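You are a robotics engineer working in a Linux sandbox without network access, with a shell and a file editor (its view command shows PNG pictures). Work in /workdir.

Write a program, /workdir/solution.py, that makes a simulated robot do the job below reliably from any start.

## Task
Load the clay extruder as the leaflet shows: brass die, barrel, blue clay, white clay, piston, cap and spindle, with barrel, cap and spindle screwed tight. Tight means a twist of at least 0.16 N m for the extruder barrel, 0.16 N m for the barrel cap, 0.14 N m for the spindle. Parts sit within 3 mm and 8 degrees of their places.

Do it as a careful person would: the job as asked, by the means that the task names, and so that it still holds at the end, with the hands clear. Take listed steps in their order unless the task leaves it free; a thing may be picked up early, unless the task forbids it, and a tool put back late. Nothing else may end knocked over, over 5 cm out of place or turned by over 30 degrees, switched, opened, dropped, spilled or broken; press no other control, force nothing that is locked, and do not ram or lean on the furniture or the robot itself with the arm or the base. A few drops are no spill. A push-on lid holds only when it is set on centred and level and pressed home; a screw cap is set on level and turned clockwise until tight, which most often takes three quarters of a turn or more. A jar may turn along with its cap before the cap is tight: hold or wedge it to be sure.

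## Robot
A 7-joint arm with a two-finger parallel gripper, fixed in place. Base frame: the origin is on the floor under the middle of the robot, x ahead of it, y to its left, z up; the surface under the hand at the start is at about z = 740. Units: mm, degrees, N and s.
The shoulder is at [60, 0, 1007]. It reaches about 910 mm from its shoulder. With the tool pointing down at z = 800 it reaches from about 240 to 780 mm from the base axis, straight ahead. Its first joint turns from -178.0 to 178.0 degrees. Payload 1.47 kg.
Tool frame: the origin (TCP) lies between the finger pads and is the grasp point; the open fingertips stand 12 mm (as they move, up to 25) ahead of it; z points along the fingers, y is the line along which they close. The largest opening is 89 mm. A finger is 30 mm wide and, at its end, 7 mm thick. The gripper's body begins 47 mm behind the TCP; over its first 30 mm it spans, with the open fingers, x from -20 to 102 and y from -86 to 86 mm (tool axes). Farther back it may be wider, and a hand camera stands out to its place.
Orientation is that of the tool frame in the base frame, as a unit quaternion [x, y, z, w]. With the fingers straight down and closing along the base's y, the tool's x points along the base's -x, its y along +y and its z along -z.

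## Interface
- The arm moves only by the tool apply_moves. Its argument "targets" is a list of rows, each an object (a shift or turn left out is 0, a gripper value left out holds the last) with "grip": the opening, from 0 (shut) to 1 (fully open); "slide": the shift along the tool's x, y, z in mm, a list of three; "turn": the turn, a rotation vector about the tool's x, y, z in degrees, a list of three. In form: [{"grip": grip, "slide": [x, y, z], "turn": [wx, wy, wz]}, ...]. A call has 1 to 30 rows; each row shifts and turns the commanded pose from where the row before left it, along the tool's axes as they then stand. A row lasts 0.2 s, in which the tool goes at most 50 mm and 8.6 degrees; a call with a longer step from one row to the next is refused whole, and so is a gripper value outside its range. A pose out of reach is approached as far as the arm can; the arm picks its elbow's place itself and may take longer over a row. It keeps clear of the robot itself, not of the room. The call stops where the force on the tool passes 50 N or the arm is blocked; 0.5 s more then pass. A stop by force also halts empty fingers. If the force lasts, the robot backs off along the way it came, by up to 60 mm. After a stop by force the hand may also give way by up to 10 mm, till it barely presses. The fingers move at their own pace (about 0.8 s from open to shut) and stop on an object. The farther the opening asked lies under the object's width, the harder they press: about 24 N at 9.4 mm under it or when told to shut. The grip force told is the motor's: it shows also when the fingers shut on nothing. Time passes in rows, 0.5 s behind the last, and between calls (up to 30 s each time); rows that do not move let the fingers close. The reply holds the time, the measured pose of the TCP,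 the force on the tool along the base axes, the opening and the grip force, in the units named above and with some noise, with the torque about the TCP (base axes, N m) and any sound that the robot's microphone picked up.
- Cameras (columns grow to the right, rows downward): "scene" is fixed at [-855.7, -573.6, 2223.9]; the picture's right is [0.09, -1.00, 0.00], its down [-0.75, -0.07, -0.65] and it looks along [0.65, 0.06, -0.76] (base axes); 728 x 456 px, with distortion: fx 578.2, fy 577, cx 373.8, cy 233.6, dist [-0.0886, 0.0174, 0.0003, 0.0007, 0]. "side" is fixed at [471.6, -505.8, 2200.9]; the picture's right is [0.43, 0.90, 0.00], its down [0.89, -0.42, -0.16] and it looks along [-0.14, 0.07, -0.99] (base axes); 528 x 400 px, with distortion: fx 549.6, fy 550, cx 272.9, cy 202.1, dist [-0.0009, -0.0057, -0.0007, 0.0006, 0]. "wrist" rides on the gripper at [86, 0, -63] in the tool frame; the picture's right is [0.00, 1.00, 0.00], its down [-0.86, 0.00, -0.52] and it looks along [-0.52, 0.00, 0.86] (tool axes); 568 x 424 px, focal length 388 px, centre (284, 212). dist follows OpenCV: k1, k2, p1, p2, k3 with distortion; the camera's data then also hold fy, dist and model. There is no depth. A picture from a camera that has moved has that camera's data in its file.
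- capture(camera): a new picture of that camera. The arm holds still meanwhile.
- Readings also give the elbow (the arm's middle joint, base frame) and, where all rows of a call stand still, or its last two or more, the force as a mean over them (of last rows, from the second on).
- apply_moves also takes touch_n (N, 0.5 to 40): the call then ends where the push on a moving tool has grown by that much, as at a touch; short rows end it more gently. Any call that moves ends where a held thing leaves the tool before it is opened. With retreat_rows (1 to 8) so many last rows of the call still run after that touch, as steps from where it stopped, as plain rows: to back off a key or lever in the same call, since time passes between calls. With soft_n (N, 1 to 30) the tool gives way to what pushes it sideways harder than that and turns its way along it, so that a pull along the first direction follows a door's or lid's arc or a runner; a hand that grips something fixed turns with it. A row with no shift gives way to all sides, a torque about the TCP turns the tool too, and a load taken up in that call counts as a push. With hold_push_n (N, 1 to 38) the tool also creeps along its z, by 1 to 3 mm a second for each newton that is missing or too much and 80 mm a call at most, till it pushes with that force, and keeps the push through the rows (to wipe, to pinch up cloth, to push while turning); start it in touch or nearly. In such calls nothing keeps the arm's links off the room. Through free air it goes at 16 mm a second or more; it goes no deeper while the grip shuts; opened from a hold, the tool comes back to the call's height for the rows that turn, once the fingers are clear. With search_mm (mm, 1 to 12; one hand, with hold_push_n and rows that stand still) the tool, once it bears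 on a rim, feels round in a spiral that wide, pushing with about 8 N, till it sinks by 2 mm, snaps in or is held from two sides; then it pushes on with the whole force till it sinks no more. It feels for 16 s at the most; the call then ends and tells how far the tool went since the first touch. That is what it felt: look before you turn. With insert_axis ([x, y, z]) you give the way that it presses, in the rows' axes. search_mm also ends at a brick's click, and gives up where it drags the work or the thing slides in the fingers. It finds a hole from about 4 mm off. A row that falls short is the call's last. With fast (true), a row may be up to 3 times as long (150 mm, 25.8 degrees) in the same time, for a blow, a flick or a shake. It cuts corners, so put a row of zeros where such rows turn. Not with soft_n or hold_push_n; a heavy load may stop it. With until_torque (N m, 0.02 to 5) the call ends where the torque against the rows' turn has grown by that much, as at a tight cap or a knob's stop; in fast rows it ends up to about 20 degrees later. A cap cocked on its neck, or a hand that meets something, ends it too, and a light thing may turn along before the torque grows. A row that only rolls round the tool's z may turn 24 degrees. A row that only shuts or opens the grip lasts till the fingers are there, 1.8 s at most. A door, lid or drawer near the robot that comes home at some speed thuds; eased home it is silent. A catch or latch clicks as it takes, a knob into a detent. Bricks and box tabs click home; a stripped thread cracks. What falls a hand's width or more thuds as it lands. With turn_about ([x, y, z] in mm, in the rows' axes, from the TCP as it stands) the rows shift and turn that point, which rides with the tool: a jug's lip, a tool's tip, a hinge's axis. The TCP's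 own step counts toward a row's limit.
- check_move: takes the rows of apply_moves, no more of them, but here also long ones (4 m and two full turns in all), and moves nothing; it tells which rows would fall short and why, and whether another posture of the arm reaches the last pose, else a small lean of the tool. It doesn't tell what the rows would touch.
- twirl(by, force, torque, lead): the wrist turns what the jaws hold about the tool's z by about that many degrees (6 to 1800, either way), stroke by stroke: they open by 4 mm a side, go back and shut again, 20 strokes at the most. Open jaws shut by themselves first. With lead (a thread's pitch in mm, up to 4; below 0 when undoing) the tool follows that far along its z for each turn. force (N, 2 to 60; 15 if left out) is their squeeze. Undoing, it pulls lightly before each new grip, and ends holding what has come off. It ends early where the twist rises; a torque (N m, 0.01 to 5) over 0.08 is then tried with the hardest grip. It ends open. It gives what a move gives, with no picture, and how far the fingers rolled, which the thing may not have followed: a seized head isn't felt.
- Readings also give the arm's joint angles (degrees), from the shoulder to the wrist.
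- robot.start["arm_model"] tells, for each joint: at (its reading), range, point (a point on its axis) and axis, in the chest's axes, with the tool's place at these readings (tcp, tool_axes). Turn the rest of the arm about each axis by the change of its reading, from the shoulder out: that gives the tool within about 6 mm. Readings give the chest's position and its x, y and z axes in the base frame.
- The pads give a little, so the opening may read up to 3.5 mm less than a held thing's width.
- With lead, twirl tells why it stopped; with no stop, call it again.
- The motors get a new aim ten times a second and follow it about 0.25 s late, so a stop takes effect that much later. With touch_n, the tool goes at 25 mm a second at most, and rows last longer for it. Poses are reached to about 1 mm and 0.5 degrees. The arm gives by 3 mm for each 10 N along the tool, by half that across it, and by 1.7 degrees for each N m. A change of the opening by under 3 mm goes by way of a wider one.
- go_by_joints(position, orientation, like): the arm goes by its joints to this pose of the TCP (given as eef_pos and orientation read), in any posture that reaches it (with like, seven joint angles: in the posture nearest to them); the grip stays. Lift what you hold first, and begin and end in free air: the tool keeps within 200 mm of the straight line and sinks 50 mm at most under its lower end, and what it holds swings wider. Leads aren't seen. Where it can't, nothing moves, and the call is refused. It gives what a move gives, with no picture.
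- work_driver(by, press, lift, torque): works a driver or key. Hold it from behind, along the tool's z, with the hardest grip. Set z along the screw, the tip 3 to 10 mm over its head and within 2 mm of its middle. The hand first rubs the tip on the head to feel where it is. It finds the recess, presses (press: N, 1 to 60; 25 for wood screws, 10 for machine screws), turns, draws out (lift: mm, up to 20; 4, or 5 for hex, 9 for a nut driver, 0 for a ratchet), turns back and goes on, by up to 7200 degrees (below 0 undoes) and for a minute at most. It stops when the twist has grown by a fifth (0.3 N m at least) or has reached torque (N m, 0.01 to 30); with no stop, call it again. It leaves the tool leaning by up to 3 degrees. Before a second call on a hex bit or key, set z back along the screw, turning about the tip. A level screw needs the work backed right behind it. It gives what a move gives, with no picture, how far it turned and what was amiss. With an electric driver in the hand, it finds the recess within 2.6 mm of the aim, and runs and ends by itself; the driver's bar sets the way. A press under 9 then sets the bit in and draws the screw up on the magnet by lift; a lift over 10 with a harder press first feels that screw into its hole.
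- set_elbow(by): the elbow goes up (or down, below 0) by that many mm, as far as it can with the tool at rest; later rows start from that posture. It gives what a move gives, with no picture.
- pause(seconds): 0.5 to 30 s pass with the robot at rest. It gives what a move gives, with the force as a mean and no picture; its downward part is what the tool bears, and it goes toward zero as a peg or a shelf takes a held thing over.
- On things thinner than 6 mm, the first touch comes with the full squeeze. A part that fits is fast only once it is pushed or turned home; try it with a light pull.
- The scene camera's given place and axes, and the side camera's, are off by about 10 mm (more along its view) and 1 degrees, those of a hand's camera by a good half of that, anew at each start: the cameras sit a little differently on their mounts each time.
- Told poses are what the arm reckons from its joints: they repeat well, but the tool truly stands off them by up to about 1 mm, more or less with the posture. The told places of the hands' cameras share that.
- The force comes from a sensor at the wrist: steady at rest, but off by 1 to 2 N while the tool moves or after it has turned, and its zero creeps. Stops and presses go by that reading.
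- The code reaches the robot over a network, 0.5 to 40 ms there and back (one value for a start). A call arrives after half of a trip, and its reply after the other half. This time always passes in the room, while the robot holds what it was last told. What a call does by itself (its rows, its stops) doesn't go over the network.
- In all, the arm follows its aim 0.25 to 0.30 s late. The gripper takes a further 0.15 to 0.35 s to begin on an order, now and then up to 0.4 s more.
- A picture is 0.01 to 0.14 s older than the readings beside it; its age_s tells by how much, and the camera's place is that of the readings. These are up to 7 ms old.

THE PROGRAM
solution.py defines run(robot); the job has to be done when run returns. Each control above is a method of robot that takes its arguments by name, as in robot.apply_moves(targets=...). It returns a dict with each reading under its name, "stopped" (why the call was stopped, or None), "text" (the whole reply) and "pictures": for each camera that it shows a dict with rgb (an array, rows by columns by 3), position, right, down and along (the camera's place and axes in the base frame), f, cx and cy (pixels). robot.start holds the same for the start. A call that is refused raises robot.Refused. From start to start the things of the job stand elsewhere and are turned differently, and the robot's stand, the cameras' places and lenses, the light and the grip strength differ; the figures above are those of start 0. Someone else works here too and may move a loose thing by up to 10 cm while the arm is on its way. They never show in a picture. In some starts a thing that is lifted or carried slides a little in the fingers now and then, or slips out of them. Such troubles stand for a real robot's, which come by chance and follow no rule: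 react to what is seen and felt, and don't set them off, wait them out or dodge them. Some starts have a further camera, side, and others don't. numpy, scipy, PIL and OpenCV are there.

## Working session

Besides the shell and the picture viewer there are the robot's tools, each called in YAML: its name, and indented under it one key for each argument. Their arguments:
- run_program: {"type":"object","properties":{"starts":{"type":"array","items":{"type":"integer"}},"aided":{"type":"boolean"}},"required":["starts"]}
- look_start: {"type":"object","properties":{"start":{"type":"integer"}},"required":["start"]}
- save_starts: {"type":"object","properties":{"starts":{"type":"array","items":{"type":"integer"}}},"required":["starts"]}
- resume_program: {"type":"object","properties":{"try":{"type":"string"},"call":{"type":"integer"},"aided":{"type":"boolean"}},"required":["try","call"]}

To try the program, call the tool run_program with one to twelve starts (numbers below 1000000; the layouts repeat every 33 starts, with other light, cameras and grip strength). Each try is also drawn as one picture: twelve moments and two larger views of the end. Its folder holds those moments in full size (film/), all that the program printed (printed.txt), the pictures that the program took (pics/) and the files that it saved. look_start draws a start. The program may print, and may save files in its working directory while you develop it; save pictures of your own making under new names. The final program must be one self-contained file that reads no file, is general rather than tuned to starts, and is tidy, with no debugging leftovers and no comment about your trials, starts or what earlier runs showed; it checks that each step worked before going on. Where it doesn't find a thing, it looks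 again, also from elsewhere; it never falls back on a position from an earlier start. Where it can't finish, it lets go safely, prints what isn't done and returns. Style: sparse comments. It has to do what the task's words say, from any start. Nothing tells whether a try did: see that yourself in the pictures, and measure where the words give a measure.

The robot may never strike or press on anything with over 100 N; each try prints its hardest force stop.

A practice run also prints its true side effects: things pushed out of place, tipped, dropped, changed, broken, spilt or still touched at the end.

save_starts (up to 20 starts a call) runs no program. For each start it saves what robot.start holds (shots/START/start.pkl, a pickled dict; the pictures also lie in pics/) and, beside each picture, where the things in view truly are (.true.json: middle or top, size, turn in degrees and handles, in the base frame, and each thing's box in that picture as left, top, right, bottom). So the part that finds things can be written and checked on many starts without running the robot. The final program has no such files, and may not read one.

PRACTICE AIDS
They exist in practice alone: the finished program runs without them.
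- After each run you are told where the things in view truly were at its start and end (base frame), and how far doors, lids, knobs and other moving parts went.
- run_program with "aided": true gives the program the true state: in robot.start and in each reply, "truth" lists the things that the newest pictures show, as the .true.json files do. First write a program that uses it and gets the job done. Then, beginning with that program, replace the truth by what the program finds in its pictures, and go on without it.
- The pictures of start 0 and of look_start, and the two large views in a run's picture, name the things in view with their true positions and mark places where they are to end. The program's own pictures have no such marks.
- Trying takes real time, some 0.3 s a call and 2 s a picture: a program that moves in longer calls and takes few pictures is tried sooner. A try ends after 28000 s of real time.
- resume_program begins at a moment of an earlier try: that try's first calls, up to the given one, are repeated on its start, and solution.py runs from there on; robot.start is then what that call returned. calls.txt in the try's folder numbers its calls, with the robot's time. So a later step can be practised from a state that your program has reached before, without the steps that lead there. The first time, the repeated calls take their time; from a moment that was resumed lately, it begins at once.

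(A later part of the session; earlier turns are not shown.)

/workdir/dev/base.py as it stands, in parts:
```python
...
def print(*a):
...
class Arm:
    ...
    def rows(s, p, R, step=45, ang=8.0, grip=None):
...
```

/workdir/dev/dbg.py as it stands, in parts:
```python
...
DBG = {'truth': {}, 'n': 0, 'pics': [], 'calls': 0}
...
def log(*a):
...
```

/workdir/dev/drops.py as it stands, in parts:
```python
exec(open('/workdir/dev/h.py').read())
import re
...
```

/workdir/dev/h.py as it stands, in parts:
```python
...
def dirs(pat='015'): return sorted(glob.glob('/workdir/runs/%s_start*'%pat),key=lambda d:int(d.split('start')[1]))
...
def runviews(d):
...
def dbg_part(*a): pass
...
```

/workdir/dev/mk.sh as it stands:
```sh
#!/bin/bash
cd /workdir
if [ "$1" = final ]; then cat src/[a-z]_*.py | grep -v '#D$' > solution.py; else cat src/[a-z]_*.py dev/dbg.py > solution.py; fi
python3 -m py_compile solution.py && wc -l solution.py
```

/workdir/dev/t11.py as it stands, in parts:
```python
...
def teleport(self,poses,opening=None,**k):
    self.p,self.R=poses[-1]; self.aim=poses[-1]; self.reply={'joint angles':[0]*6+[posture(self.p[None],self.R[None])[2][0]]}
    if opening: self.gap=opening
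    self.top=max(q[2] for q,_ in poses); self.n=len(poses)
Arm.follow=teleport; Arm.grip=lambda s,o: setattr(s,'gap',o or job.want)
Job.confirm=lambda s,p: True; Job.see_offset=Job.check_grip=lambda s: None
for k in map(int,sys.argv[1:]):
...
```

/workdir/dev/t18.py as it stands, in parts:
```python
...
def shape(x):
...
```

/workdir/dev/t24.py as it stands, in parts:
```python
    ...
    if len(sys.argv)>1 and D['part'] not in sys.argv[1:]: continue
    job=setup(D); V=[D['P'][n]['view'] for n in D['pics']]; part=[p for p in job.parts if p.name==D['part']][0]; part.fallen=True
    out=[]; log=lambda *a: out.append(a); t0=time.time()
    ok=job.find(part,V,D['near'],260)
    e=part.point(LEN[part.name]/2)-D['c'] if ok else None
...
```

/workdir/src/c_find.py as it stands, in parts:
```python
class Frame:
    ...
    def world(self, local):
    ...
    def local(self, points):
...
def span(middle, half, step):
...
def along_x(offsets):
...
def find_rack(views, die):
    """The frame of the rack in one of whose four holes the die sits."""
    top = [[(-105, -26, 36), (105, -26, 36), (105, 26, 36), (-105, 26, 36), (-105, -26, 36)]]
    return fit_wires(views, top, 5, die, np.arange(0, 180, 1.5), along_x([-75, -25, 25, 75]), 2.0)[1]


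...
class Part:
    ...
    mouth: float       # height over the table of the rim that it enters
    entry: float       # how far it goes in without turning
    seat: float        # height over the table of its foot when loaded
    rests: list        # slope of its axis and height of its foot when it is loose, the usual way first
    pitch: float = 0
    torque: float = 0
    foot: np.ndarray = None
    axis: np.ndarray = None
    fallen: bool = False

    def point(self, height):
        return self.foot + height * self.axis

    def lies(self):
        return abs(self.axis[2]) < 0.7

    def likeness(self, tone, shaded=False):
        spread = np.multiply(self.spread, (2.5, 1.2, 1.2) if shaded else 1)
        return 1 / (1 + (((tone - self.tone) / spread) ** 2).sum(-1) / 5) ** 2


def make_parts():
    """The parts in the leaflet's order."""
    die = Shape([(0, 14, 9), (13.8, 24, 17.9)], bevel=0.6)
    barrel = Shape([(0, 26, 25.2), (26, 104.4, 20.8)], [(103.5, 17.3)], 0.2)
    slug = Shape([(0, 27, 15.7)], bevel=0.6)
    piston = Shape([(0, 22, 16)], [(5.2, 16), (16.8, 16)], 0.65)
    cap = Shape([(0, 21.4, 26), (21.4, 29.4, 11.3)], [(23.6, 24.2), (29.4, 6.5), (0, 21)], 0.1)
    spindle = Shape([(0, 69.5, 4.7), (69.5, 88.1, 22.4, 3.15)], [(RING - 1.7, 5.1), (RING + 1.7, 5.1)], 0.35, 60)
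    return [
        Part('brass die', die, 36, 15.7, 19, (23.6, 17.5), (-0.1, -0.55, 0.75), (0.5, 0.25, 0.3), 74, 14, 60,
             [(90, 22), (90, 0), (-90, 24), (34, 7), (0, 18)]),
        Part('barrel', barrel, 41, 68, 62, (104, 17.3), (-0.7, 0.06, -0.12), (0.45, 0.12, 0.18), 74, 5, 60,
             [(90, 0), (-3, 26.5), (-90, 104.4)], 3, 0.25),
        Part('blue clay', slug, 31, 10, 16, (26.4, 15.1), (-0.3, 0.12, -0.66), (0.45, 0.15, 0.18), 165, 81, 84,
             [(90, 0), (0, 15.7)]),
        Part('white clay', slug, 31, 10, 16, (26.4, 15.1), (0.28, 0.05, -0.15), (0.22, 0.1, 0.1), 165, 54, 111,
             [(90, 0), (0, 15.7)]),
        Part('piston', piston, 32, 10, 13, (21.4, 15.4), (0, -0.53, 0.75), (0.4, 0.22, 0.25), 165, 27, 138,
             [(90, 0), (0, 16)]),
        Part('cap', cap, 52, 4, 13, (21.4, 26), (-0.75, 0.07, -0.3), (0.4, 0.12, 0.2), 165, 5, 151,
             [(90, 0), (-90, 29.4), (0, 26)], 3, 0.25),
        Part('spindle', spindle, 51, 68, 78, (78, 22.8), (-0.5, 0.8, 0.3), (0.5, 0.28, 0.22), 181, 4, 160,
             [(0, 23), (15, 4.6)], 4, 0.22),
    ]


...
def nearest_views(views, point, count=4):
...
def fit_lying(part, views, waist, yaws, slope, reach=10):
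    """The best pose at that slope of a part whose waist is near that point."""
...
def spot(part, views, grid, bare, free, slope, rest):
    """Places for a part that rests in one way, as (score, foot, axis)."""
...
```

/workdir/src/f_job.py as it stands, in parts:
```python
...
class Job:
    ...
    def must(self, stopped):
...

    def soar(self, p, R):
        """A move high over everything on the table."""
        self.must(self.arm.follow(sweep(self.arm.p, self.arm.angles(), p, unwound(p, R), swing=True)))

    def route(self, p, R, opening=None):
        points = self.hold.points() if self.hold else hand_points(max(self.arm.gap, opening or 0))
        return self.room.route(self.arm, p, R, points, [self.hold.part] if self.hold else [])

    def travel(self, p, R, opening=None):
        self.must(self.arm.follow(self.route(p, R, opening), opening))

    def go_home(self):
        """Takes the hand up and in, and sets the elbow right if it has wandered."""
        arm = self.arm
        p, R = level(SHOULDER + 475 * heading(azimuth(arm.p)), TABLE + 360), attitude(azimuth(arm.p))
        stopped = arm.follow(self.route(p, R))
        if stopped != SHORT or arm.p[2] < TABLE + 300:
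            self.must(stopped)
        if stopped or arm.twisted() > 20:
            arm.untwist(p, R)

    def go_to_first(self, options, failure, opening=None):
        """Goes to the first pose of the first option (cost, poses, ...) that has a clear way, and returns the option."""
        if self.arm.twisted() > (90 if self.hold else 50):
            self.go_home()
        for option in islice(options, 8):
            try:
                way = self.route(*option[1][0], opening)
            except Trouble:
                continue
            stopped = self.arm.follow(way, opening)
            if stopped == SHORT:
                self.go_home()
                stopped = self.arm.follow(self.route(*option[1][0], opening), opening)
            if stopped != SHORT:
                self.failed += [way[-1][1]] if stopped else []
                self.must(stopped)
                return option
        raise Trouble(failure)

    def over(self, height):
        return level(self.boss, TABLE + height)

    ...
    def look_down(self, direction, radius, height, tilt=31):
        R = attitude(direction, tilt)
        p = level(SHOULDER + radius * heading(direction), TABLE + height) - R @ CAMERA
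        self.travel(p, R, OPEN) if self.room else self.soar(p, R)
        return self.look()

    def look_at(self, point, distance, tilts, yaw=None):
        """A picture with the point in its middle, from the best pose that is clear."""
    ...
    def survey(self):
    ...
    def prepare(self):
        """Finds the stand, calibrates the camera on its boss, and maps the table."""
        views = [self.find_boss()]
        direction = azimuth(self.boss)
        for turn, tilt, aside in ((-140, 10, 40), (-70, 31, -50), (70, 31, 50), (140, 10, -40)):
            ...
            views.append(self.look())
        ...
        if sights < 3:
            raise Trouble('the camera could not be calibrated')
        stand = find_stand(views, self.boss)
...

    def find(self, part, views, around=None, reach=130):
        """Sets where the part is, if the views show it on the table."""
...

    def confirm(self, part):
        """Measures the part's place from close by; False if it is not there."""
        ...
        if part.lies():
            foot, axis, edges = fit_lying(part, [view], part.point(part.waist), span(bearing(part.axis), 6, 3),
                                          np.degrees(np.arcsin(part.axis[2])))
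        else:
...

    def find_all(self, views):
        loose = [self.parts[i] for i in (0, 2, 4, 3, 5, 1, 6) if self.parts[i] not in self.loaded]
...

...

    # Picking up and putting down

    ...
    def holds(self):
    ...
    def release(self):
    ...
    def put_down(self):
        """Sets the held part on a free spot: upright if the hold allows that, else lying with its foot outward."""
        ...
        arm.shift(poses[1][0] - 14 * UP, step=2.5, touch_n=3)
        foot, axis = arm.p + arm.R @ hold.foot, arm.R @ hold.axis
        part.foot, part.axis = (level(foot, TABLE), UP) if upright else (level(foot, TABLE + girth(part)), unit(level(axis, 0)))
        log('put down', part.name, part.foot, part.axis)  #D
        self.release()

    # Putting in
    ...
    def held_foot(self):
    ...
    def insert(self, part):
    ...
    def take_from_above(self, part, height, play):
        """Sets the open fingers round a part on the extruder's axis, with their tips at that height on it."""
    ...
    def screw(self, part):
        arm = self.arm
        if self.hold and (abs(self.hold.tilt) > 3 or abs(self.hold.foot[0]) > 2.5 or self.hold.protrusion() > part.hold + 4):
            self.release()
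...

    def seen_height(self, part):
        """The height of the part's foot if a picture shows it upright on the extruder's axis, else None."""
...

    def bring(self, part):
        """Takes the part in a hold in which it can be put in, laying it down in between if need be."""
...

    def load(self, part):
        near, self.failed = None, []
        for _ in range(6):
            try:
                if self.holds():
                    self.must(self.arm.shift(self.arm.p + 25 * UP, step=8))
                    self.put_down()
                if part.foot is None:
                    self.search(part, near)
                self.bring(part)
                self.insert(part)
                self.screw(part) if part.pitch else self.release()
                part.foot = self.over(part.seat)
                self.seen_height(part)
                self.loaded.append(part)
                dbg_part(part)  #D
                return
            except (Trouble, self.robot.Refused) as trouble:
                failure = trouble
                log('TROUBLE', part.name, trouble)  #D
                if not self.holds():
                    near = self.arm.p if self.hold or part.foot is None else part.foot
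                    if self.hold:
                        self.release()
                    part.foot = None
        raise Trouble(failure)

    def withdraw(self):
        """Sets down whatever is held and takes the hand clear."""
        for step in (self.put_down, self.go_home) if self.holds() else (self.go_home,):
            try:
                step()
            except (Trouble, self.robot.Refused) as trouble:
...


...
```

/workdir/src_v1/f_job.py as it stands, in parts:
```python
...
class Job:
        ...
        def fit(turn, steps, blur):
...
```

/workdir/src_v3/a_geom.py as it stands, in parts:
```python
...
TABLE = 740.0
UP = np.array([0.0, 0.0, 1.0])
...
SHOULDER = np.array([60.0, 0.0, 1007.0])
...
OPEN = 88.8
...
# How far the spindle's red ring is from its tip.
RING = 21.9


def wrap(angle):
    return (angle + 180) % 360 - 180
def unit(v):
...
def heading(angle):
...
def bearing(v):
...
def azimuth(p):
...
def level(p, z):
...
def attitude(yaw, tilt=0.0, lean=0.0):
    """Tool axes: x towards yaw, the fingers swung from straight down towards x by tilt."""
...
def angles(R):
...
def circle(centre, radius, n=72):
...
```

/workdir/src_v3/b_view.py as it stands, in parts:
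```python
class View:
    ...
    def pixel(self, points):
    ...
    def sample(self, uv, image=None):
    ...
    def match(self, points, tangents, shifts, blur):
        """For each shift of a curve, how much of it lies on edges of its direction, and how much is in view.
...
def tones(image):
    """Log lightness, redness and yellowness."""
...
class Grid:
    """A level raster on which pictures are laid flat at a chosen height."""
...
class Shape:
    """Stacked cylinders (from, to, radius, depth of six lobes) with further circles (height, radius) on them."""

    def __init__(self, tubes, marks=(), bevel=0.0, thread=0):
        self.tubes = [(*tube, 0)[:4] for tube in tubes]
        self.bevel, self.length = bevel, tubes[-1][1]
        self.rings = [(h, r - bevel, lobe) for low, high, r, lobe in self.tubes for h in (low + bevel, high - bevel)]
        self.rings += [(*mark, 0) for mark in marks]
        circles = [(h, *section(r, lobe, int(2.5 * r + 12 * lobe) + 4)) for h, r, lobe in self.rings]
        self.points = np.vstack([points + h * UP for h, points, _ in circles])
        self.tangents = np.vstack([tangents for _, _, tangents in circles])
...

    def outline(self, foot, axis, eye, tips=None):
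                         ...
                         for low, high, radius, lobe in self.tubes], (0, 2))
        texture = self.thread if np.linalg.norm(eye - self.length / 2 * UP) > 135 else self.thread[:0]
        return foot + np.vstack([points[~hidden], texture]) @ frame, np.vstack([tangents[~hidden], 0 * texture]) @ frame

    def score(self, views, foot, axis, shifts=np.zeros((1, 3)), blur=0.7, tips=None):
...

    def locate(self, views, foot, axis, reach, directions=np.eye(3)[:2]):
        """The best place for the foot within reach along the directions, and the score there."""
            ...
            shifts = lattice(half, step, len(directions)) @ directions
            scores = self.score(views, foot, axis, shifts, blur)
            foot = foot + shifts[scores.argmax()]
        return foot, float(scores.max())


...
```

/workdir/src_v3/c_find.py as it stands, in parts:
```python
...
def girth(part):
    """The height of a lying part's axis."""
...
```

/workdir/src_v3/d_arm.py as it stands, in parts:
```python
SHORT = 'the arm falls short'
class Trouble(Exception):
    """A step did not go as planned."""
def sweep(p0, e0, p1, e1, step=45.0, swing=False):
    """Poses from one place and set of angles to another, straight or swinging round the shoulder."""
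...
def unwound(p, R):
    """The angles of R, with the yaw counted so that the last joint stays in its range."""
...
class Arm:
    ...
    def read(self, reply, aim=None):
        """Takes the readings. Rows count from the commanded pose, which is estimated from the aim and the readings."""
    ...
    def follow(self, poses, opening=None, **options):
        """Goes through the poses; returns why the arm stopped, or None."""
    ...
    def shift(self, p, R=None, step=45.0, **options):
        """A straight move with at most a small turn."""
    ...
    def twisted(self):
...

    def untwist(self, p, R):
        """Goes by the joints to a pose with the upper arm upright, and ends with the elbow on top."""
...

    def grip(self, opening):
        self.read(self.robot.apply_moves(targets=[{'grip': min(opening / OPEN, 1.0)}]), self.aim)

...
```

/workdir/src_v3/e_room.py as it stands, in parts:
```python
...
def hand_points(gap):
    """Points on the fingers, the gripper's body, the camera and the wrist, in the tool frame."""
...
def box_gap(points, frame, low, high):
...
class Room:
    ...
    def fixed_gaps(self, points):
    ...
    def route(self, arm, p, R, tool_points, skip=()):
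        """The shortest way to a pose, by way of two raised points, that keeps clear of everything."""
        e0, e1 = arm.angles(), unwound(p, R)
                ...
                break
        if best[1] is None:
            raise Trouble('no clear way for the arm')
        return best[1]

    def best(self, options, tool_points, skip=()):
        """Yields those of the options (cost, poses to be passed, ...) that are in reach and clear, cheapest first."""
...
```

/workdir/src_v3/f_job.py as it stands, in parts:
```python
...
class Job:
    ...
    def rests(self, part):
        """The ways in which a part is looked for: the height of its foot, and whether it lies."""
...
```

View /workdir/pics/v.png

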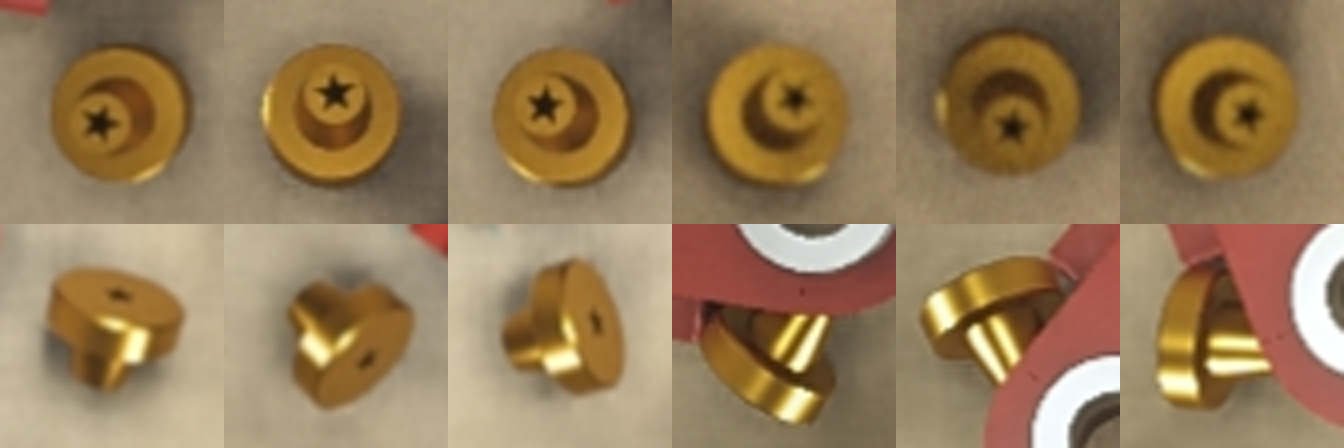

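```bash
cd /workdir; grep -h '^twirl' runs/020_start{1,2}/log.txt | cut -c1-250 | head -8; python3 - <<'E'
s=open('/workdir/src/b_view.py').read()
s=s.replace('''    """Stacked cylinders (from, to, radius, depth of six lobes) with further circles (height, radius) on them."""

    def __init__(self, tubes, marks=(), bevel=0.0, thread=0):
        self.tubes = [(*tube, 0)[:4] for tube in tubes]
        self.bevel, self.length = bevel, tubes[-1][1]
''','''    """Stacked cylinders (from, to, radius, depth of six lobes) with further circles (height, radius) on them.

    The lowest cylinder may be threaded up to some height, or widen by a share `taper` per mm.
    """

    def __init__(self, tubes, marks=(), bevel=0.0, thread=0, taper=0.0):
        self.tubes = [(*tube, 0)[:4] for tube in tubes]
        self.bevel, self.taper, self.length = bevel, taper, tubes[-1][1]
''')
s=s.replace('''        texture = self.thread if''','''        stem = self.tubes[0][1]
        points[:, :2] *= 1 + self.taper * (points[:, 2:] - stem / 2) * (points[:, 2:] < stem)
        texture = self.thread if''')
open('/workdir/src/b_view.py','w').write(s)
s=open('/workdir/src/c_find.py').read()
s=s.replace("Shape([(0, 14, 9), (13.8, 24, 17.9)], bevel=0.6)","Shape([(0, 14, 9.3), (13.8, 24, 17.9)], bevel=0.6, taper=0.016)")
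s=s.replace("[(90, 22), (90, 0), (-90, 24), (34, 7), (0, 18)]","[(90, 22), (90, 0), (-90, 24), (35, 6.5), (0, 18), (-90, 60), (35, 42.5)]")
s=s.replace("    fallen: bool = False\n","")
open('/workdir/src/c_find.py','w').write(s)

s=open('/workdir/src/d_arm.py').read()
a=s.index('    def untwist(self'); b=s.index('    def grip(self')
s=s[:a]+'''    def untwist(self):
        """Draws the hand in by the joints, to a posture with the elbow on top."""
        direction = float(azimuth(self.p))
        p, quat = level(SHOULDER + 350 * heading(direction), self.p[2]), Rot.from_matrix(attitude(direction)).as_quat()
        like = [direction, -18, 0, 113, 0, 85, 0]
        self.read(self.robot.go_by_joints(position=p.tolist(), orientation=quat.tolist(), like=like))
        self.read(self.robot.set_elbow(by=60))

'''+s[b:]
open('/workdir/src/d_arm.py','w').write(s)

s=open('/workdir/src/f_job.py').read()
def between(a,b,new):
    global s
    i=s.index(a); j=s.index(b,i); s=s[:i]+new+s[j:]
between('    def soar(self','    def over(self','''    def soar(self, p, R):
        """A move high over everything on the table."""
        stopped = self.arm.follow(sweep(self.arm.p, self.arm.angles(), p, unwound(p, R), swing=True))
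        self.must(stopped != SHORT and stopped)

    def route(self, p, R, opening=None):
        points = self.hold.points() if self.hold else hand_points(max(self.arm.gap, opening or 0))
        return self.room.route(self.arm, p, R, points, [self.hold.part] if self.hold else [])

    def go_home(self):
        """Takes the hand up and in, and sets the elbow right if it has wandered."""
        arm = self.arm
        way = self.route(level(SHOULDER + 450 * heading(azimuth(arm.p)), TABLE + 370), attitude(azimuth(arm.p)))
        stopped = arm.follow(way) if way else 'there is no way up'
        if stopped != SHORT or arm.p[2] < TABLE + 330:
            self.must(stopped)
        if stopped or arm.twisted() > 25:
            arm.untwist()

    def travel(self, p, R, opening=None):
        """Goes to a pose if there is a clear way and the arm gets there."""
        if self.arm.twisted() > (90 if self.hold else 55):
            self.go_home()
        for _ in range(2):
            way = self.route(p, R, opening)
            if not way:
                return False
            stopped = self.arm.follow(way, opening)
            if stopped != SHORT:
                self.must(stopped)
                return True
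            self.go_home()
        return False

    def go_to_first(self, options, failure, opening=None):
        """Goes to the first pose of the first option (cost, poses, ...) that can be reached, and returns the option."""
        for option in islice(options, 8):
            self.tried = option[1][0][1]
            if self.travel(*option[1][0], opening):
                return option
        raise Trouble(failure)

''')
s=s.replace("            self.tried = option[1][0][1]\n","")
s=s.replace('''            if stopped != SHORT:
                self.must(stopped)
                return True
''','''            if stopped != SHORT:
                self.failed += [R] if stopped and not self.hold else []
                self.must(stopped)
                return True
''')
between('    def find(self, part','    def confirm(self','''    def find(self, part, views, rests, around=None, reach=260, barren=()):
        """Sets where the part is, if the views show it on the table in one of the ways to rest."""
        room = self.room
        grid = (Grid(room.table.world([room.depth / 2 - 20, 0, 0]), (room.depth / 2 + 20, 620), 3.5, room.table.yaw)
                if around is None else Grid(around, max(reach, 120), 2.5))
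        low = np.dstack([grid.xy, np.full(grid.xy.shape[:2], TABLE + 25)])
        gaps = room.gaps(low, [part])[1:]
        free = gaps.min(0) > 5 if part is not self.die else np.min(room.fixed_gaps(low), 0) > 5
        for place in (self.boss, *barren):
            free &= np.linalg.norm(grid.xy - place[:2], axis=-1) > 25
        if around is not None:
            free &= np.linalg.norm(grid.xy - around[:2], axis=-1) < reach
        bare = (gaps.min(0) > 10) & (room.table.local(low)[..., 0] > 0)
        found = sorted((f for rest in rests for f in spot(part, views, grid, bare, free, *rest)), key=lambda f: -f[0])
        log('find', part.name, [(round(float(s), 2), int(np.degrees(np.arccos(a[2]))), (f + a * part.shape.length / 2).round(1)) for s, f, a in found[:4]])  #D
        if not found or found[0][0] < 0.18:
            return False
        _, part.foot, part.axis = found[0]
        if part.lies() and part.shape.symmetric and part.axis @ (part.foot - SHOULDER) > 0:
            part.foot, part.axis = part.point(part.shape.length), -part.axis
        waist = part.point(part.waist)
        near = nearest_views(views, waist)
        if part is self.spindle and box_gap(level(waist, TABLE + 4), room.stand, (31, -59, 0), (84, 59, 8)) < 0:
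            part.foot, part.axis, _ = fit_lying(part, near, waist + 8 * UP, span(bearing(part.axis), 8, 4), part.slope())
        if part is self.die and part.foot[2] == TABLE + 22 and (
                room.rack is None or np.abs(room.rack.local(part.foot)[:2] % (50, np.inf) - (25, 0)).max() > 4):
            room.rack = find_rack(near, part.foot)
            holes = room.rack.world(np.pad(along_x([-75, -25, 25, 75]), ((0, 0), (0, 1))))
            room.other_dies = [hole for hole in holes if np.linalg.norm((hole - part.foot)[:2]) > 25]
        dbg_part(part)  #D
        return True

''')
s=s.replace('''        if part is self.die and part.foot[2] == TABLE + 22 and (
                room.rack is None or np.abs(room.rack.local(part.foot)[:2] % (50, np.inf) - (25, 0)).max() > 4):
            room.rack = find_rack(near, part.foot)
            holes = room.rack.world(np.pad(along_x([-75, -25, 25, 75]), ((0, 0), (0, 1))))
            room.other_dies = [hole for hole in holes if np.linalg.norm((hole - part.foot)[:2]) > 25]
''','''        if part is self.die and part.axis[2] > 0.9 and part.foot[2] > TABLE + 10:
            if room.rack is None or np.linalg.norm((room.rack.world(HOLES) - part.foot)[:, :2], axis=1).min() > 5:
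                room.rack = find_rack(near, part.foot)
            room.other_dies = [hole for hole in room.rack.world(HOLES) if np.linalg.norm((hole - part.foot)[:2]) > 25]
''')
s=s.replace('''span(bearing(part.axis), 6, 3),
                                          np.degrees(np.arcsin(part.axis[2])))''','span(bearing(part.axis), 6, 3), part.slope())')
between('    def find_all(self','    # Picking up','''    def find_all(self, views, but=None):
        loose = [self.parts[i] for i in (0, 2, 4, 3, 5, 1, 6) if self.parts[i] not in self.loaded + [but]]
        for part in loose:
            part.foot = None
        for part in loose:
            self.find(part, views, part.rests[:1])

    def look_round(self, point, distance, spread):
        return [self.look_at(point, distance, [31, 45, 15], azimuth(point) + turn) for turn in (-spread, spread, 0)]

    def search(self, part, near):
        """Looks for a part round a place, then all over the table, and at each likely spot from close by."""
        part.foot = None
        for around in ([] if near is None else [level(near, TABLE + 20)]) + [None]:
            if around is None:
                views = self.survey()
                self.find_all(views, part)
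            else:
                views = self.look_round(around, 380, 60)
            barren = []
            while len(barren) < 3 and self.find(part, views, part.rests, around, barren=barren):
                barren.append(part.point(part.waist))
                if self.find(part, self.look_round(barren[-1], 200, 100), part.rests, barren[-1], 40):
                    return
                part.foot = None
        raise Trouble('it is not to be seen')

''')
s=s.replace('''        foot, axis = arm.p + arm.R @ hold.foot, arm.R @ hold.axis
        part.foot, part.axis = (level(foot, TABLE), UP) if upright else (level(foot, TABLE + girth(part)), unit(level(axis, 0)))
        log('put down', part.name, part.foot, part.axis)  #D
        self.release()
''','''        part.foot, part.axis = self.held_foot(), arm.R @ hold.axis
        log('put down', part.name, part.foot, part.axis)  #D
        self.release()
        if upright:
            part.foot, part.axis = level(part.foot, TABLE), UP
        else:
            self.search(part, part.point(part.waist))
''')
open('/workdir/src/f_job.py','w').write(s)

s=open('/workdir/src/e_room.py').read()
s=s.replace('''        if best[1] is None:
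            raise Trouble('no clear way for the arm')
''','')
s=s.replace("that keeps clear of everything.\"\"\"","that keeps clear of everything, or None.\"\"\"")
open('/workdir/src/e_room.py','w').write(s)
s=open('/workdir/src/c_find.py').read()
s=s.replace('''    def likeness(''','''    def slope(self):
        return np.degrees(np.arcsin(self.axis[2]))

    def likeness(''')
s=s.replace("along_x([-75, -25, 25, 75]), 2.0)","HOLES[:, :2], 2.0)")
open('/workdir/src/c_find.py','w').write(s)
s=open('/workdir/src/a_geom.py').read()
s=s.replace("RING = 21.9\n","RING = 21.9\n# The holes of the die rack, in its frame.\nHOLES = np.array([(x, 0, 0) for x in (-75, -25, 25, 75)])\n")
open('/workdir/src/a_geom.py','w').write(s)
s=open('/workdir/src/f_job.py').read()
s=s.replace("part.shape.symmetric and","len(part.shape.tubes) == 1 and")
open('/workdir/src/f_job.py','w').write(s)
E
```

```text
twirl 1060.0 7 down 9.2 None
twirl 1.0 2 down 8.6 the twist at the wrist rose to the torque asked for
twirl 1060.0 7 down 8.0 None
twirl 1.0 2 down 7.6 the twist at the wrist rose to the torque asked for
twirl 1050.0 7 down 9.4 None
twirl 387.0 5 down 12.9 the twist at the wrist rose to the torque asked for
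twirl 1050.0 7 down 8.3 None
twirl 10.0 2 down 8.3 the twist at the wrist rose to the torque asked for
```

```bash
cd /workdir; cat > dev/t26.py <<'E'
exec(open('/workdir/dev/h.py').read())
import re
parts=make_parts(); names=[p.name for p in parts]
def tone_at(view,centre,r,boss):
    face, table = (np.median(tones(view.sample(view.pixel(ring))), 0) for ring in (circle(centre, r, 24), circle(level(boss,TABLE), 130, 60)))
    return face-table
def test(part,view,boss):
    over=lambda h: level(boss,TABLE+h); out=[]
    if part.entry>part.shape.length:
        c,s=Shape([(-0.1,0,part.face[1])]).locate([view],over(part.seat+part.face[0]),UP,2)
        out.append('sunk %.2f like %.2f'%(s,part.likeness(tone_at(view,c,9,boss),True)))
    else:
        side=np.array([unit(level(view.axes[:,0],0)),UP]); best=[]
        for a in range(0,60,10) if part.name=='spindle' else [0]:
            best.append(part.shape.locate([view],over((part.seat+part.mouth)/2),UP,16,side*[[0.15],[1]],heading(a)))
        f,s=max(best,key=lambda b:b[1])
        out.append('axis %+.1f %.2f like %.2f'%(f[2]-TABLE-part.seat,s,part.likeness(tone_at(view,f+part.face[0]*UP,0.7*part.face[1],boss),True)))
    f,s=part.shape.locate([view],over(part.mouth),UP,15)
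    out.append('perch %.2f like %.2f'%(s,part.likeness(tone_at(view,f+part.face[0]*UP,0.7*part.face[1],boss),True)))
    return ' '.join(out)
for d in dirs('020')+dirs('018')[:2]:
    P,boss=runviews(os.path.basename(d)); n=0; prev=None; print(d)
    for l in open(d+'/log.txt'):
        m=re.search(r'picture (\d+)',l)
        if m: n=int(m[1])
        if l.startswith('calibrated'): prev=n
        m=re.match(r'(in place|sunk) (.*?) (seat|score)',l)
        if m:
            part=parts[names.index(m[2])]
            print('  %-10s'%part.name,'THERE',test(part,P[n]['view'],boss),' | ABSENT',test(part,P[prev]['view'],boss)); prev=n
E
python3 - <<'E'
s=open('/workdir/src/b_view.py').read()
s=s.replace("def locate(self, views, foot, axis, reach, directions=np.eye(3)[:2]):","def locate(self, views, foot, axis, reach, directions=np.eye(3)[:2], tips=None):")
s=s.replace("scores = self.score(views, foot, axis, shifts, blur)\n","scores = self.score(views, foot, axis, shifts, blur, tips)\n")
open('/workdir/src/b_view.py','w').write(s)
E
python3 dev/t26.py
```

```text
/workdir/runs/020_start1
  brass die  THERE axis -2.0 0.44 like 0.92 perch 0.36 like 0.93  | ABSENT axis -7.9 0.35 like 0.09 perch 0.33 like 0.09
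  barrel     THERE axis +0.1 0.42 like 0.89 perch 0.26 like 0.92  | ABSENT axis -7.5 0.09 like 0.68 perch 0.08 like 0.98
  blue clay  THERE sunk 0.47 like 0.75 perch 0.63 like 0.81  | ABSENT sunk 0.02 like 0.14 perch 0.36 like 0.16
  white clay THERE sunk 0.45 like 0.64 perch 0.62 like 0.46  | ABSENT sunk 0.36 like 0.07 perch 0.63 like 0.04
  piston     THERE sunk 0.51 like 0.40 perch 0.66 like 0.32  | ABSENT sunk 0.44 like 0.06 perch 0.58 like 0.06
  cap        THERE axis +0.9 0.45 like 0.98 perch 0.18 like 0.97  | ABSENT axis +24.7 0.08 like 0.54 perch 0.10 like 0.31
  spindle    THERE axis +2.2 0.24 like 0.92 perch 0.12 like 0.85  | ABSENT axis -1.8 0.08 like 0.14 perch 0.09 like 0.14
/workdir/runs/020_start2
  brass die  THERE axis -0.6 0.35 like 0.81 perch 0.28 like 0.85  | ABSENT axis -8.6 0.25 like 0.10 perch 0.29 like 0.10
  barrel     THERE axis -0.2 0.34 like 0.92 perch 0.21 like 0.92  | ABSENT axis -7.9 0.08 like 0.84 perch 0.11 like 0.94
  blue clay  THERE sunk 0.37 like 0.55 perch 0.52 like 0.65  | ABSENT sunk 0.06 like 0.13 perch 0.30 like 0.16
  white clay THERE sunk 0.45 like 0.54 perch 0.52 like 0.35  | ABSENT sunk 0.27 like 0.11 perch 0.52 like 0.07
  piston     THERE sunk 0.38 like 0.55 perch 0.50 like 0.45  | ABSENT sunk 0.37 like 0.07 perch 0.48 like 0.07
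  cap        THERE axis +0.6 0.42 like 0.93 perch 0.14 like 0.92  | ABSENT axis +23.9 0.07 like 0.48 perch 0.10 like 0.48
  spindle    THERE axis +1.6 0.28 like 0.97 perch 0.12 like 0.95  | ABSENT axis -5.2 0.07 like 0.15 perch 0.04 like 0.15
/workdir/runs/020_start3
  brass die  THERE axis -1.7 0.37 like 0.95 perch 0.32 like 0.95  | ABSENT axis -8.1 0.24 like 0.09 perch 0.36 like 0.09
  barrel     THERE axis -0.6 0.37 like 0.88 perch 0.25 like 0.86  | ABSENT axis -9.4 0.13 like 0.74 perch 0.09 like 0.77
  blue clay  THERE sunk 0.51 like 0.61 perch 0.56 like 0.70  | ABSENT sunk 0.03 like 0.14 perch 0.38 like 0.16
  white clay THERE sunk 0.53 like 0.72 perch 0.53 like 0.54  | ABSENT sunk 0.40 like 0.10 perch 0.56 like 0.07
  piston     THERE sunk 0.49 like 0.43 perch 0.57 like 0.44  | ABSENT sunk 0.46 like 0.08 perch 0.45 like 0.08
  cap        THERE axis +0.7 0.43 like 0.97 perch 0.17 like 0.96  | ABSENT axis -1.6 0.09 like 0.63 perch 0.10 like 0.12
  spindle    THERE axis +2.5 0.19 like 0.95 perch 0.14 like 0.45  | ABSENT axis -1.6 0.08 like 0.16 perch 0.05 like 0.14
/workdir/runs/020_start14
  brass die  THERE axis -1.4 0.31 like 0.80 perch 0.30 like 0.79  | ABSENT axis -8.8 0.22 like 0.11 perch 0.36 like 0.11
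  barrel     THERE axis -0.3 0.38 like 0.90 perch 0.24 like 0.88  | ABSENT axis -9.6 0.09 like 0.91 perch 0.15 like 0.89
  blue clay  THERE sunk 0.48 like 0.59 perch 0.50 like 0.65  | ABSENT sunk 0.08 like 0.15 perch 0.29 like 0.17
  white clay THERE sunk 0.53 like 0.62 perch 0.54 like 0.41  | ABSENT sunk 0.35 like 0.10 perch 0.50 like 0.06
  piston     THERE sunk 0.42 like 0.51 perch 0.51 like 0.43  | ABSENT sunk 0.38 like 0.07 perch 0.46 like 0.07
  cap        THERE axis +0.4 0.43 like 0.90 perch 0.13 like 0.90  | ABSENT axis +21.4 0.07 like 0.49 perch 0.11 like 0.43
  spindle    THERE axis +1.5 0.24 like 0.96 perch 0.10 like 0.97  | ABSENT axis +16.1 0.04 like 0.15 perch 0.09 like 0.15
/workdir/runs/020_start21
  brass die  THERE axis -0.6 0.37 like 0.89 perch 0.35 like 0.92  | ABSENT axis -8.2 0.27 like 0.10 perch 0.33 like 0.10
  barrel     THERE axis +0.1 0.38 like 0.88 perch 0.28 like 0.90  | ABSENT axis -10.4 0.10 like 0.71 perch 0.12 like 0.99
  blue clay  THERE sunk 0.46 like 0.61 perch 0.58 like 0.69  | ABSENT sunk 0.07 like 0.11 perch 0.34 like 0.15
  white clay THERE sunk 0.45 like 0.65 perch 0.53 like 0.45  | ABSENT sunk 0.39 like 0.10 perch 0.58 like 0.05
  piston     THERE sunk 0.66 like 0.49 perch 0.61 like 0.42  | ABSENT sunk 0.49 like 0.08 perch 0.48 like 0.07
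  cap        THERE axis +1.1 0.38 like 0.92 perch 0.17 like 0.92  | ABSENT axis +24.3 0.11 like 0.48 perch 0.12 like 0.44
  spindle    THERE axis +2.8 0.28 like 0.92 perch 0.16 like 0.73  | ABSENT axis -6.2 0.07 like 0.14 perch 0.08 like 0.15
/workdir/runs/020_start32
  brass die  THERE axis -0.6 0.40 like 0.81 perch 0.34 like 0.81  | ABSENT axis -8.1 0.30 like 0.09 perch 0.36 like 0.10
  barrel     THERE axis -0.5 0.37 like 0.81 perch 0.27 like 0.81  | ABSENT axis -10.5 0.12 like 0.76 perch 0.10 like 0.87
  blue clay  THERE sunk 0.45 like 0.61 perch 0.56 like 0.79  | ABSENT sunk 0.04 like 0.16 perch 0.34 like 0.12
  white clay THERE sunk 0.54 like 0.65 perch 0.55 like 0.46  | ABSENT sunk 0.36 like 0.11 perch 0.56 like 0.05
  piston     THERE sunk 0.48 like 0.49 perch 0.59 like 0.43  | ABSENT sunk 0.43 like 0.08 perch 0.50 like 0.07
  cap        THERE axis +0.1 0.43 like 0.92 perch 0.17 like 0.92  | ABSENT axis +23.2 0.11 like 0.49 perch 0.09 like 0.25
/workdir/runs/018_start0
  brass die  THERE axis -3.3 0.40 like 0.88 perch 0.35 like 0.89  | ABSENT axis -8.4 0.28 like 0.12 perch 0.41 like 0.11
  barrel     THERE axis -0.7 0.44 like 0.89 perch 0.29 like 0.88  | ABSENT axis -9.9 0.10 like 0.72 perch 0.11 like 0.74
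  blue clay  THERE sunk 0.46 like 0.64 perch 0.61 like 0.78  | ABSENT sunk -0.01 like 0.15 perch 0.34 like 0.14
  white clay THERE sunk 0.50 like 0.70 perch 0.58 like 0.52  | ABSENT sunk 0.43 like 0.10 perch 0.61 like 0.04
  piston     THERE sunk 0.49 like 0.47 perch 0.58 like 0.43  | ABSENT sunk 0.41 like 0.08 perch 0.49 like 0.08
  cap        THERE axis +0.5 0.46 like 0.91 perch 0.18 like 0.91  | ABSENT axis -5.2 0.11 like 0.62 perch 0.10 like 0.40
  spindle    THERE axis +1.4 0.31 like 0.95 perch 0.12 like 0.80  | ABSENT axis +21.6 0.08 like 0.14 perch 0.08 like 0.14
/workdir/runs/018_start1
  brass die  THERE axis -1.4 0.47 like 0.92 perch 0.38 like 0.92  | ABSENT axis -8.4 0.33 like 0.09 perch 0.33 like 0.09
  barrel     THERE axis +0.5 0.39 like 0.90 perch 0.25 like 0.92  | ABSENT axis -7.0 0.08 like 0.66 perch 0.08 like 0.78
  blue clay  THERE sunk 0.41 like 0.75 perch 0.63 like 0.84  | ABSENT sunk 0.03 like 0.13 perch 0.33 like 0.16
  white clay THERE sunk 0.48 like 0.64 perch 0.58 like 0.48  | ABSENT sunk 0.36 like 0.07 perch 0.63 like 0.04
  piston     THERE sunk 0.48 like 0.37 perch 0.65 like 0.31  | ABSENT sunk 0.41 like 0.06 perch 0.58 like 0.06
  cap        THERE axis +1.5 0.42 like 0.98 perch 0.17 like 0.97  | ABSENT axis +23.8 0.07 like 0.54 perch 0.10 like 0.30
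  spindle    THERE axis +2.0 0.33 like 0.91 perch 0.13 like 0.80  | ABSENT axis -2.1 0.09 like 0.15 perch 0.07 like 0.14
```

```bash
cd /workdir; python3 - <<'E'
s=open('/workdir/src/f_job.py').read()
def between(a,b,new):
    global s
    i=s.index(a); j=s.index(b,i); s=s[:i]+new+s[j:]
between('    def seen_height(self','    def bring(self','''    def unscrew(self, part):
        hold = self.take_from_above(part, part.hold, 18)
        self.arm.read(self.robot.twirl(by=-1200, lead=-part.pitch))
        log('untwirl', self.arm.reply['text'][-300:])  #D
        self.arm.grip(0)
        self.hold = hold

    def check_seat(self, part):
        for turn in (0, 80):
            seen = self.see_mounted(part, turn)
            if seen and part.foot[2] < TABLE + part.seat + 5:
                return
        if seen and part.pitch and part is not self.spindle:
            self.unscrew(part)
        raise Trouble('it sits too high' if seen else 'it is not to be seen on the extruder')

    def entered(self, part):
        """Whether the part stands in its opening or at the start of its thread."""
        return (np.linalg.norm((part.foot - self.boss)[:2]) < 3 and part.axis[2] > 0.9
                and part.foot[2] < TABLE + part.mouth + (4 if part is self.spindle else -2.5))

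''')
s=s.replace('''    def look_round(self''','''    def see_mounted(self, part, turn=0):
        """Looks for the part upright on the extruder, and sets its place if it is there."""
        sunk = part.entry > part.shape.length
        top = self.over(max(part.mouth, part.seat + part.face[0]))
        view = self.look_at(top, 175, [31] if sunk else [0, 15], azimuth(top) + turn)
        if sunk:
            face = Shape([(part.face[0] - 0.1, part.face[0], part.face[1])])
            fits = [face.locate([view], self.over(part.seat), UP, 2)]
        else:
            start, directions = self.over((part.seat + part.mouth) / 2), np.array([0.15 * view.axes[:, 0], UP])
            fits = [part.shape.locate([view], start, UP, 16, directions, heading(lobe))
                    for lobe in range(0, 60, 10 if part is self.spindle else 60)]
            if part.pitch and part is not self.spindle:
                fits.append(part.shape.locate([view], self.over(part.mouth), UP, 15))
        foot, edges = max(fits, key=lambda fit: fit[1])
        rings = circle(foot + part.face[0] * UP, 0.65 * part.face[1]), circle(self.over(0), 130)
        colour, table = (np.median(tones(view.sample(view.pixel(ring))), 0) for ring in rings)
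        log('mounted', part.name, foot - self.over(part.seat), 'edges %.2f like %.2f' % (edges, part.likeness(colour - table, True)))  #D
        if edges < (0.12 if part is self.spindle else 0.2) or part.likeness(colour - table, True) < 0.24:
            return False
        part.foot, part.axis = foot, UP
        return True

    def look_round(self''')
s=s.replace('''        part.foot = None
        for around in ([]''','''        part.foot = None
        if near is not None and np.linalg.norm((near - self.boss)[:2]) < 75 and self.see_mounted(part):
            return
        for around in ([]''')
between('    def load(self','    def withdraw(self','''    def load(self, part):
        near, self.failed = None, []
        for _ in range(7):
            try:
                if self.holds():
                    self.must(self.arm.shift(self.arm.p + 25 * UP, step=8))
                    self.put_down()
                if part.foot is None:
                    self.search(part, near)
                if not self.entered(part):
                    self.bring(part)
                    self.insert(part)
                if part.pitch:
                    self.screw(part)
                elif self.hold:
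                    self.release()
                self.check_seat(part)
                part.foot = self.over(part.seat)
                self.loaded.append(part)
                dbg_part(part)  #D
                return
            except (Trouble, self.robot.Refused) as trouble:
                failure = trouble
                log('TROUBLE', part.name, trouble)  #D
                if self.hold and not self.holds():
                    near, part.foot = self.held_foot(), None
                    self.release()
                elif not self.hold and part.foot is not None:
                    near, part.foot = part.foot, None
        raise Trouble(failure)

''')
s=s.replace('''        self.travel(p, R, OPEN) if self.room else self.soar(p, R)
''','''        if self.room:
            self.travel(p, R, OPEN)
        else:
            self.soar(p, R)
''')
s=s.replace("        if self.hold and (abs(self.hold.tilt) > 3","        if self.hold and (abs(self.hold.tilt) > 3")
open('/workdir/src/f_job.py','w').write(s)
s=open('/workdir/src/c_find.py').read()
s=s.replace("181, 4, 160,","181, 4, 161,")
open('/workdir/src/c_find.py','w').write(s)
E
cat > dev/slip.py <<'E'
# simulated slips: each listed part leaves the fingers once while it is carried
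_follow = Arm.follow
def _slip(self, poses, opening=None, **options):
    job = DBG['job']; h = job.hold; done = DBG.setdefault('slipped', [])
    rng = DBG.setdefault('rng', np.random.default_rng(int(abs(self.p[0] * 100))))
    if h and len(poses) > 5 and not options and h.part not in done and job.holds():
        done.append(h.part); k = int(rng.integers(1, len(poses) - 2))
        rows, (p, R) = [], self.aim
        for i, (q, S) in enumerate(poses[:k + 2]):
            rows.append({'slide': (R.T @ (q - p)).tolist(), 'turn': Rot.from_matrix(R.T @ S).as_rotvec(degrees=True).tolist()})
            if i >= k - 1: rows[-1]['grip'] = min(1, (h.width + 20) / OPEN)
            p, R = q, S
        self.read(self.robot.apply_moves(targets=rows[:30])); log('SLIP', h.part.name, 'at', poses[k][0], 'row', k, 'of', len(poses)); self.grip(0)
        return 'the held thing left the tool'
    return _follow(self, poses, opening, **options)
Arm.follow = _slip
E
sed -i "s/    job=setup(D); V=/    job=setup(D); V=/; s/; part.fallen=True//; s/job.find(part,V,D\['near'\],260)/job.find(part,V,part.rests,D['near'])/" dev/t24.py; python3 dev/t24.py 'brass die'
sed -i "s/self.reply={'joint angles':\[0\]\*6+/self.reply={'joint angles':[0]*6+/" dev/t11.py; python3 dev/t11.py 0 3 32 2>&1 | tail -20
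```

```text
4 brass die 180 | ('err', [-1.1, -0.1, 0.0], 'tilt 180') [(0.43, 180, 1), (0.42, 55, 4), (0.4, 55, 212), (0.39, 55, 224)] 4s
8 brass die 180 | ('err', [1.1, -2.5, 1.4], 'tilt 55') [(0.45, 55, 2), (0.43, 180, 0), (0.33, 180, 12), (0.32, 55, 12)] 4s
9 brass die 55 | ('err', [-5.2, 2.6, 36.4], 'tilt 55') [(0.35, 55, 5), (0.29, 55, 5), (0.16, 90, 21), (0.13, 90, 306)] 4s
10 brass die 90 | False [(0.17, 55, 142), (0.16, 55, 5), (0.16, 55, 9), (0.11, 90, 19)] 4s
  File "/workdir/src/f_job.py", line 448, in put_down
    self.search(part, part.point(part.waist))
    ~~~~~~~~~~~^^^^^^^^^^^^^^^^^^^^^^^^^^^^^^
  File "/workdir/src/f_job.py", line 331, in search
    while len(barren) < 3 and self.find(part, views, part.rests, around, barren=barren):
                              ~~~~~~~~~^^^^^^^^^^^^^^^^^^^^^^^^^^^^^^^^^^^^^^^^^^^^^^^^
  File "/workdir/src/f_job.py", line 255, in find
    found = sorted((f for rest in rests for f in spot(part, views, grid, bare, free, *rest)), key=lambda f: -f[0])
  File "/workdir/src/f_job.py", line 255, in <genexpr>
    found = sorted((f for rest in rests for f in spot(part, views, grid, bare, free, *rest)), key=lambda f: -f[0])
                                                 ~~~~^^^^^^^^^^^^^^^^^^^^^^^^^^^^^^^^^^^^^^
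  File "/workdir/src/c_find.py", line 181, in spot
    colour = colour_map(part, views, grid, bare, z + 8 * lying, (slope, rest) != part.rests[0])
  File "/workdir/src/c_find.py", line 138, in colour_map
    table, seen = grid.lay(view, TABLE)
                  ~~~~~~~~^^^^^^^^^^^^^
  File "/workdir/src/b_view.py", line 80, in lay
    uv = view.pixel(np.dstack([self.xy, np.full(self.xy.shape[:2], z)]))
         ^^^^^^^^^^
AttributeError: 'NoneType' object has no attribute 'pixel'
```

```bash
cd /workdir; python3 - <<'E'
s=open('/workdir/src/f_job.py').read()
s=s.replace('''    def look_round(self, point, distance, spread):
        return [self.look_at(point, distance, [31, 45, 15], azimuth(point) + turn) for turn in (-spread, spread, 0)]
''','''    def look_round(self, point, distance, tilts):
        return [self.look_at(point, distance, tilts, azimuth(point) + turn) for turn in (-115, 0, 115)]
''')
s=s.replace("self.look_round(around, 380, 60)","self.look_round(around, 380, [18, 31, 45])")
s=s.replace("self.look_round(barren[-1], 200, 100)","self.look_round(barren[-1], 210, [0, 15, 31, 45])")
open('/workdir/src/f_job.py','w').write(s)
s=open('/workdir/dev/t11.py').read()
s=s.replace("Job.confirm=lambda","def _search(s,part,near):\n    part.axis=unit(level(part.axis,0)); part.foot=level(part.foot,763)\nJob.search=_search\nJob.confirm=lambda")
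open('/workdir/dev/t11.py','w').write(s)
E
python3 dev/t11.py 0 3 32 2>&1 | tail -20; dev/mk.sh; cat dev/slip.py >> solution.py
```

```text
--- 0
   plan white clay 4.8 [-134.  -16.    0.] theta -16 47 | insert [  0. -16.   0.] top 983 2.1s
   plan spindle 2.4 [-132.   30.    0.] theta -60 67 | insert [ 70. -60.   0.] top 1044 0.6s
--- 3
   plan white clay 5.5 [-157.  -24.    0.] theta -24 47 | insert [ 70. -24.   0.] top 984 2.4s
   plan spindle 7.1 [-140.   -0.    0.] theta -90 67 | put down spindle [  68.04 -590.3   759.2 ] [-0.01  1.    0.  ] | plan spindle 5.1 [-89.  15.  12.] theta -75 67 | insert [-100.  -75.    0.] top 1043 2.2s
--- 32
   plan brass die 4.4 [133.   8.   0.] theta 8 52 | insert [0. 8. 0.] top 907 1.3s
   plan spindle 11.8 [144.  -0. -15.] theta -90 26 | put down spindle [290.28 549.07 759.2 ] [-0.39 -0.92  0.  ] | plan spindle 5.1 [ 67.  15. -12.] theta -75 67 | insert [100. -75.   0.] top 1043 2.4s
1470 solution.py
```

```bash
cd /workdir; dev/mk.sh
```

```text
1470 solution.py
```

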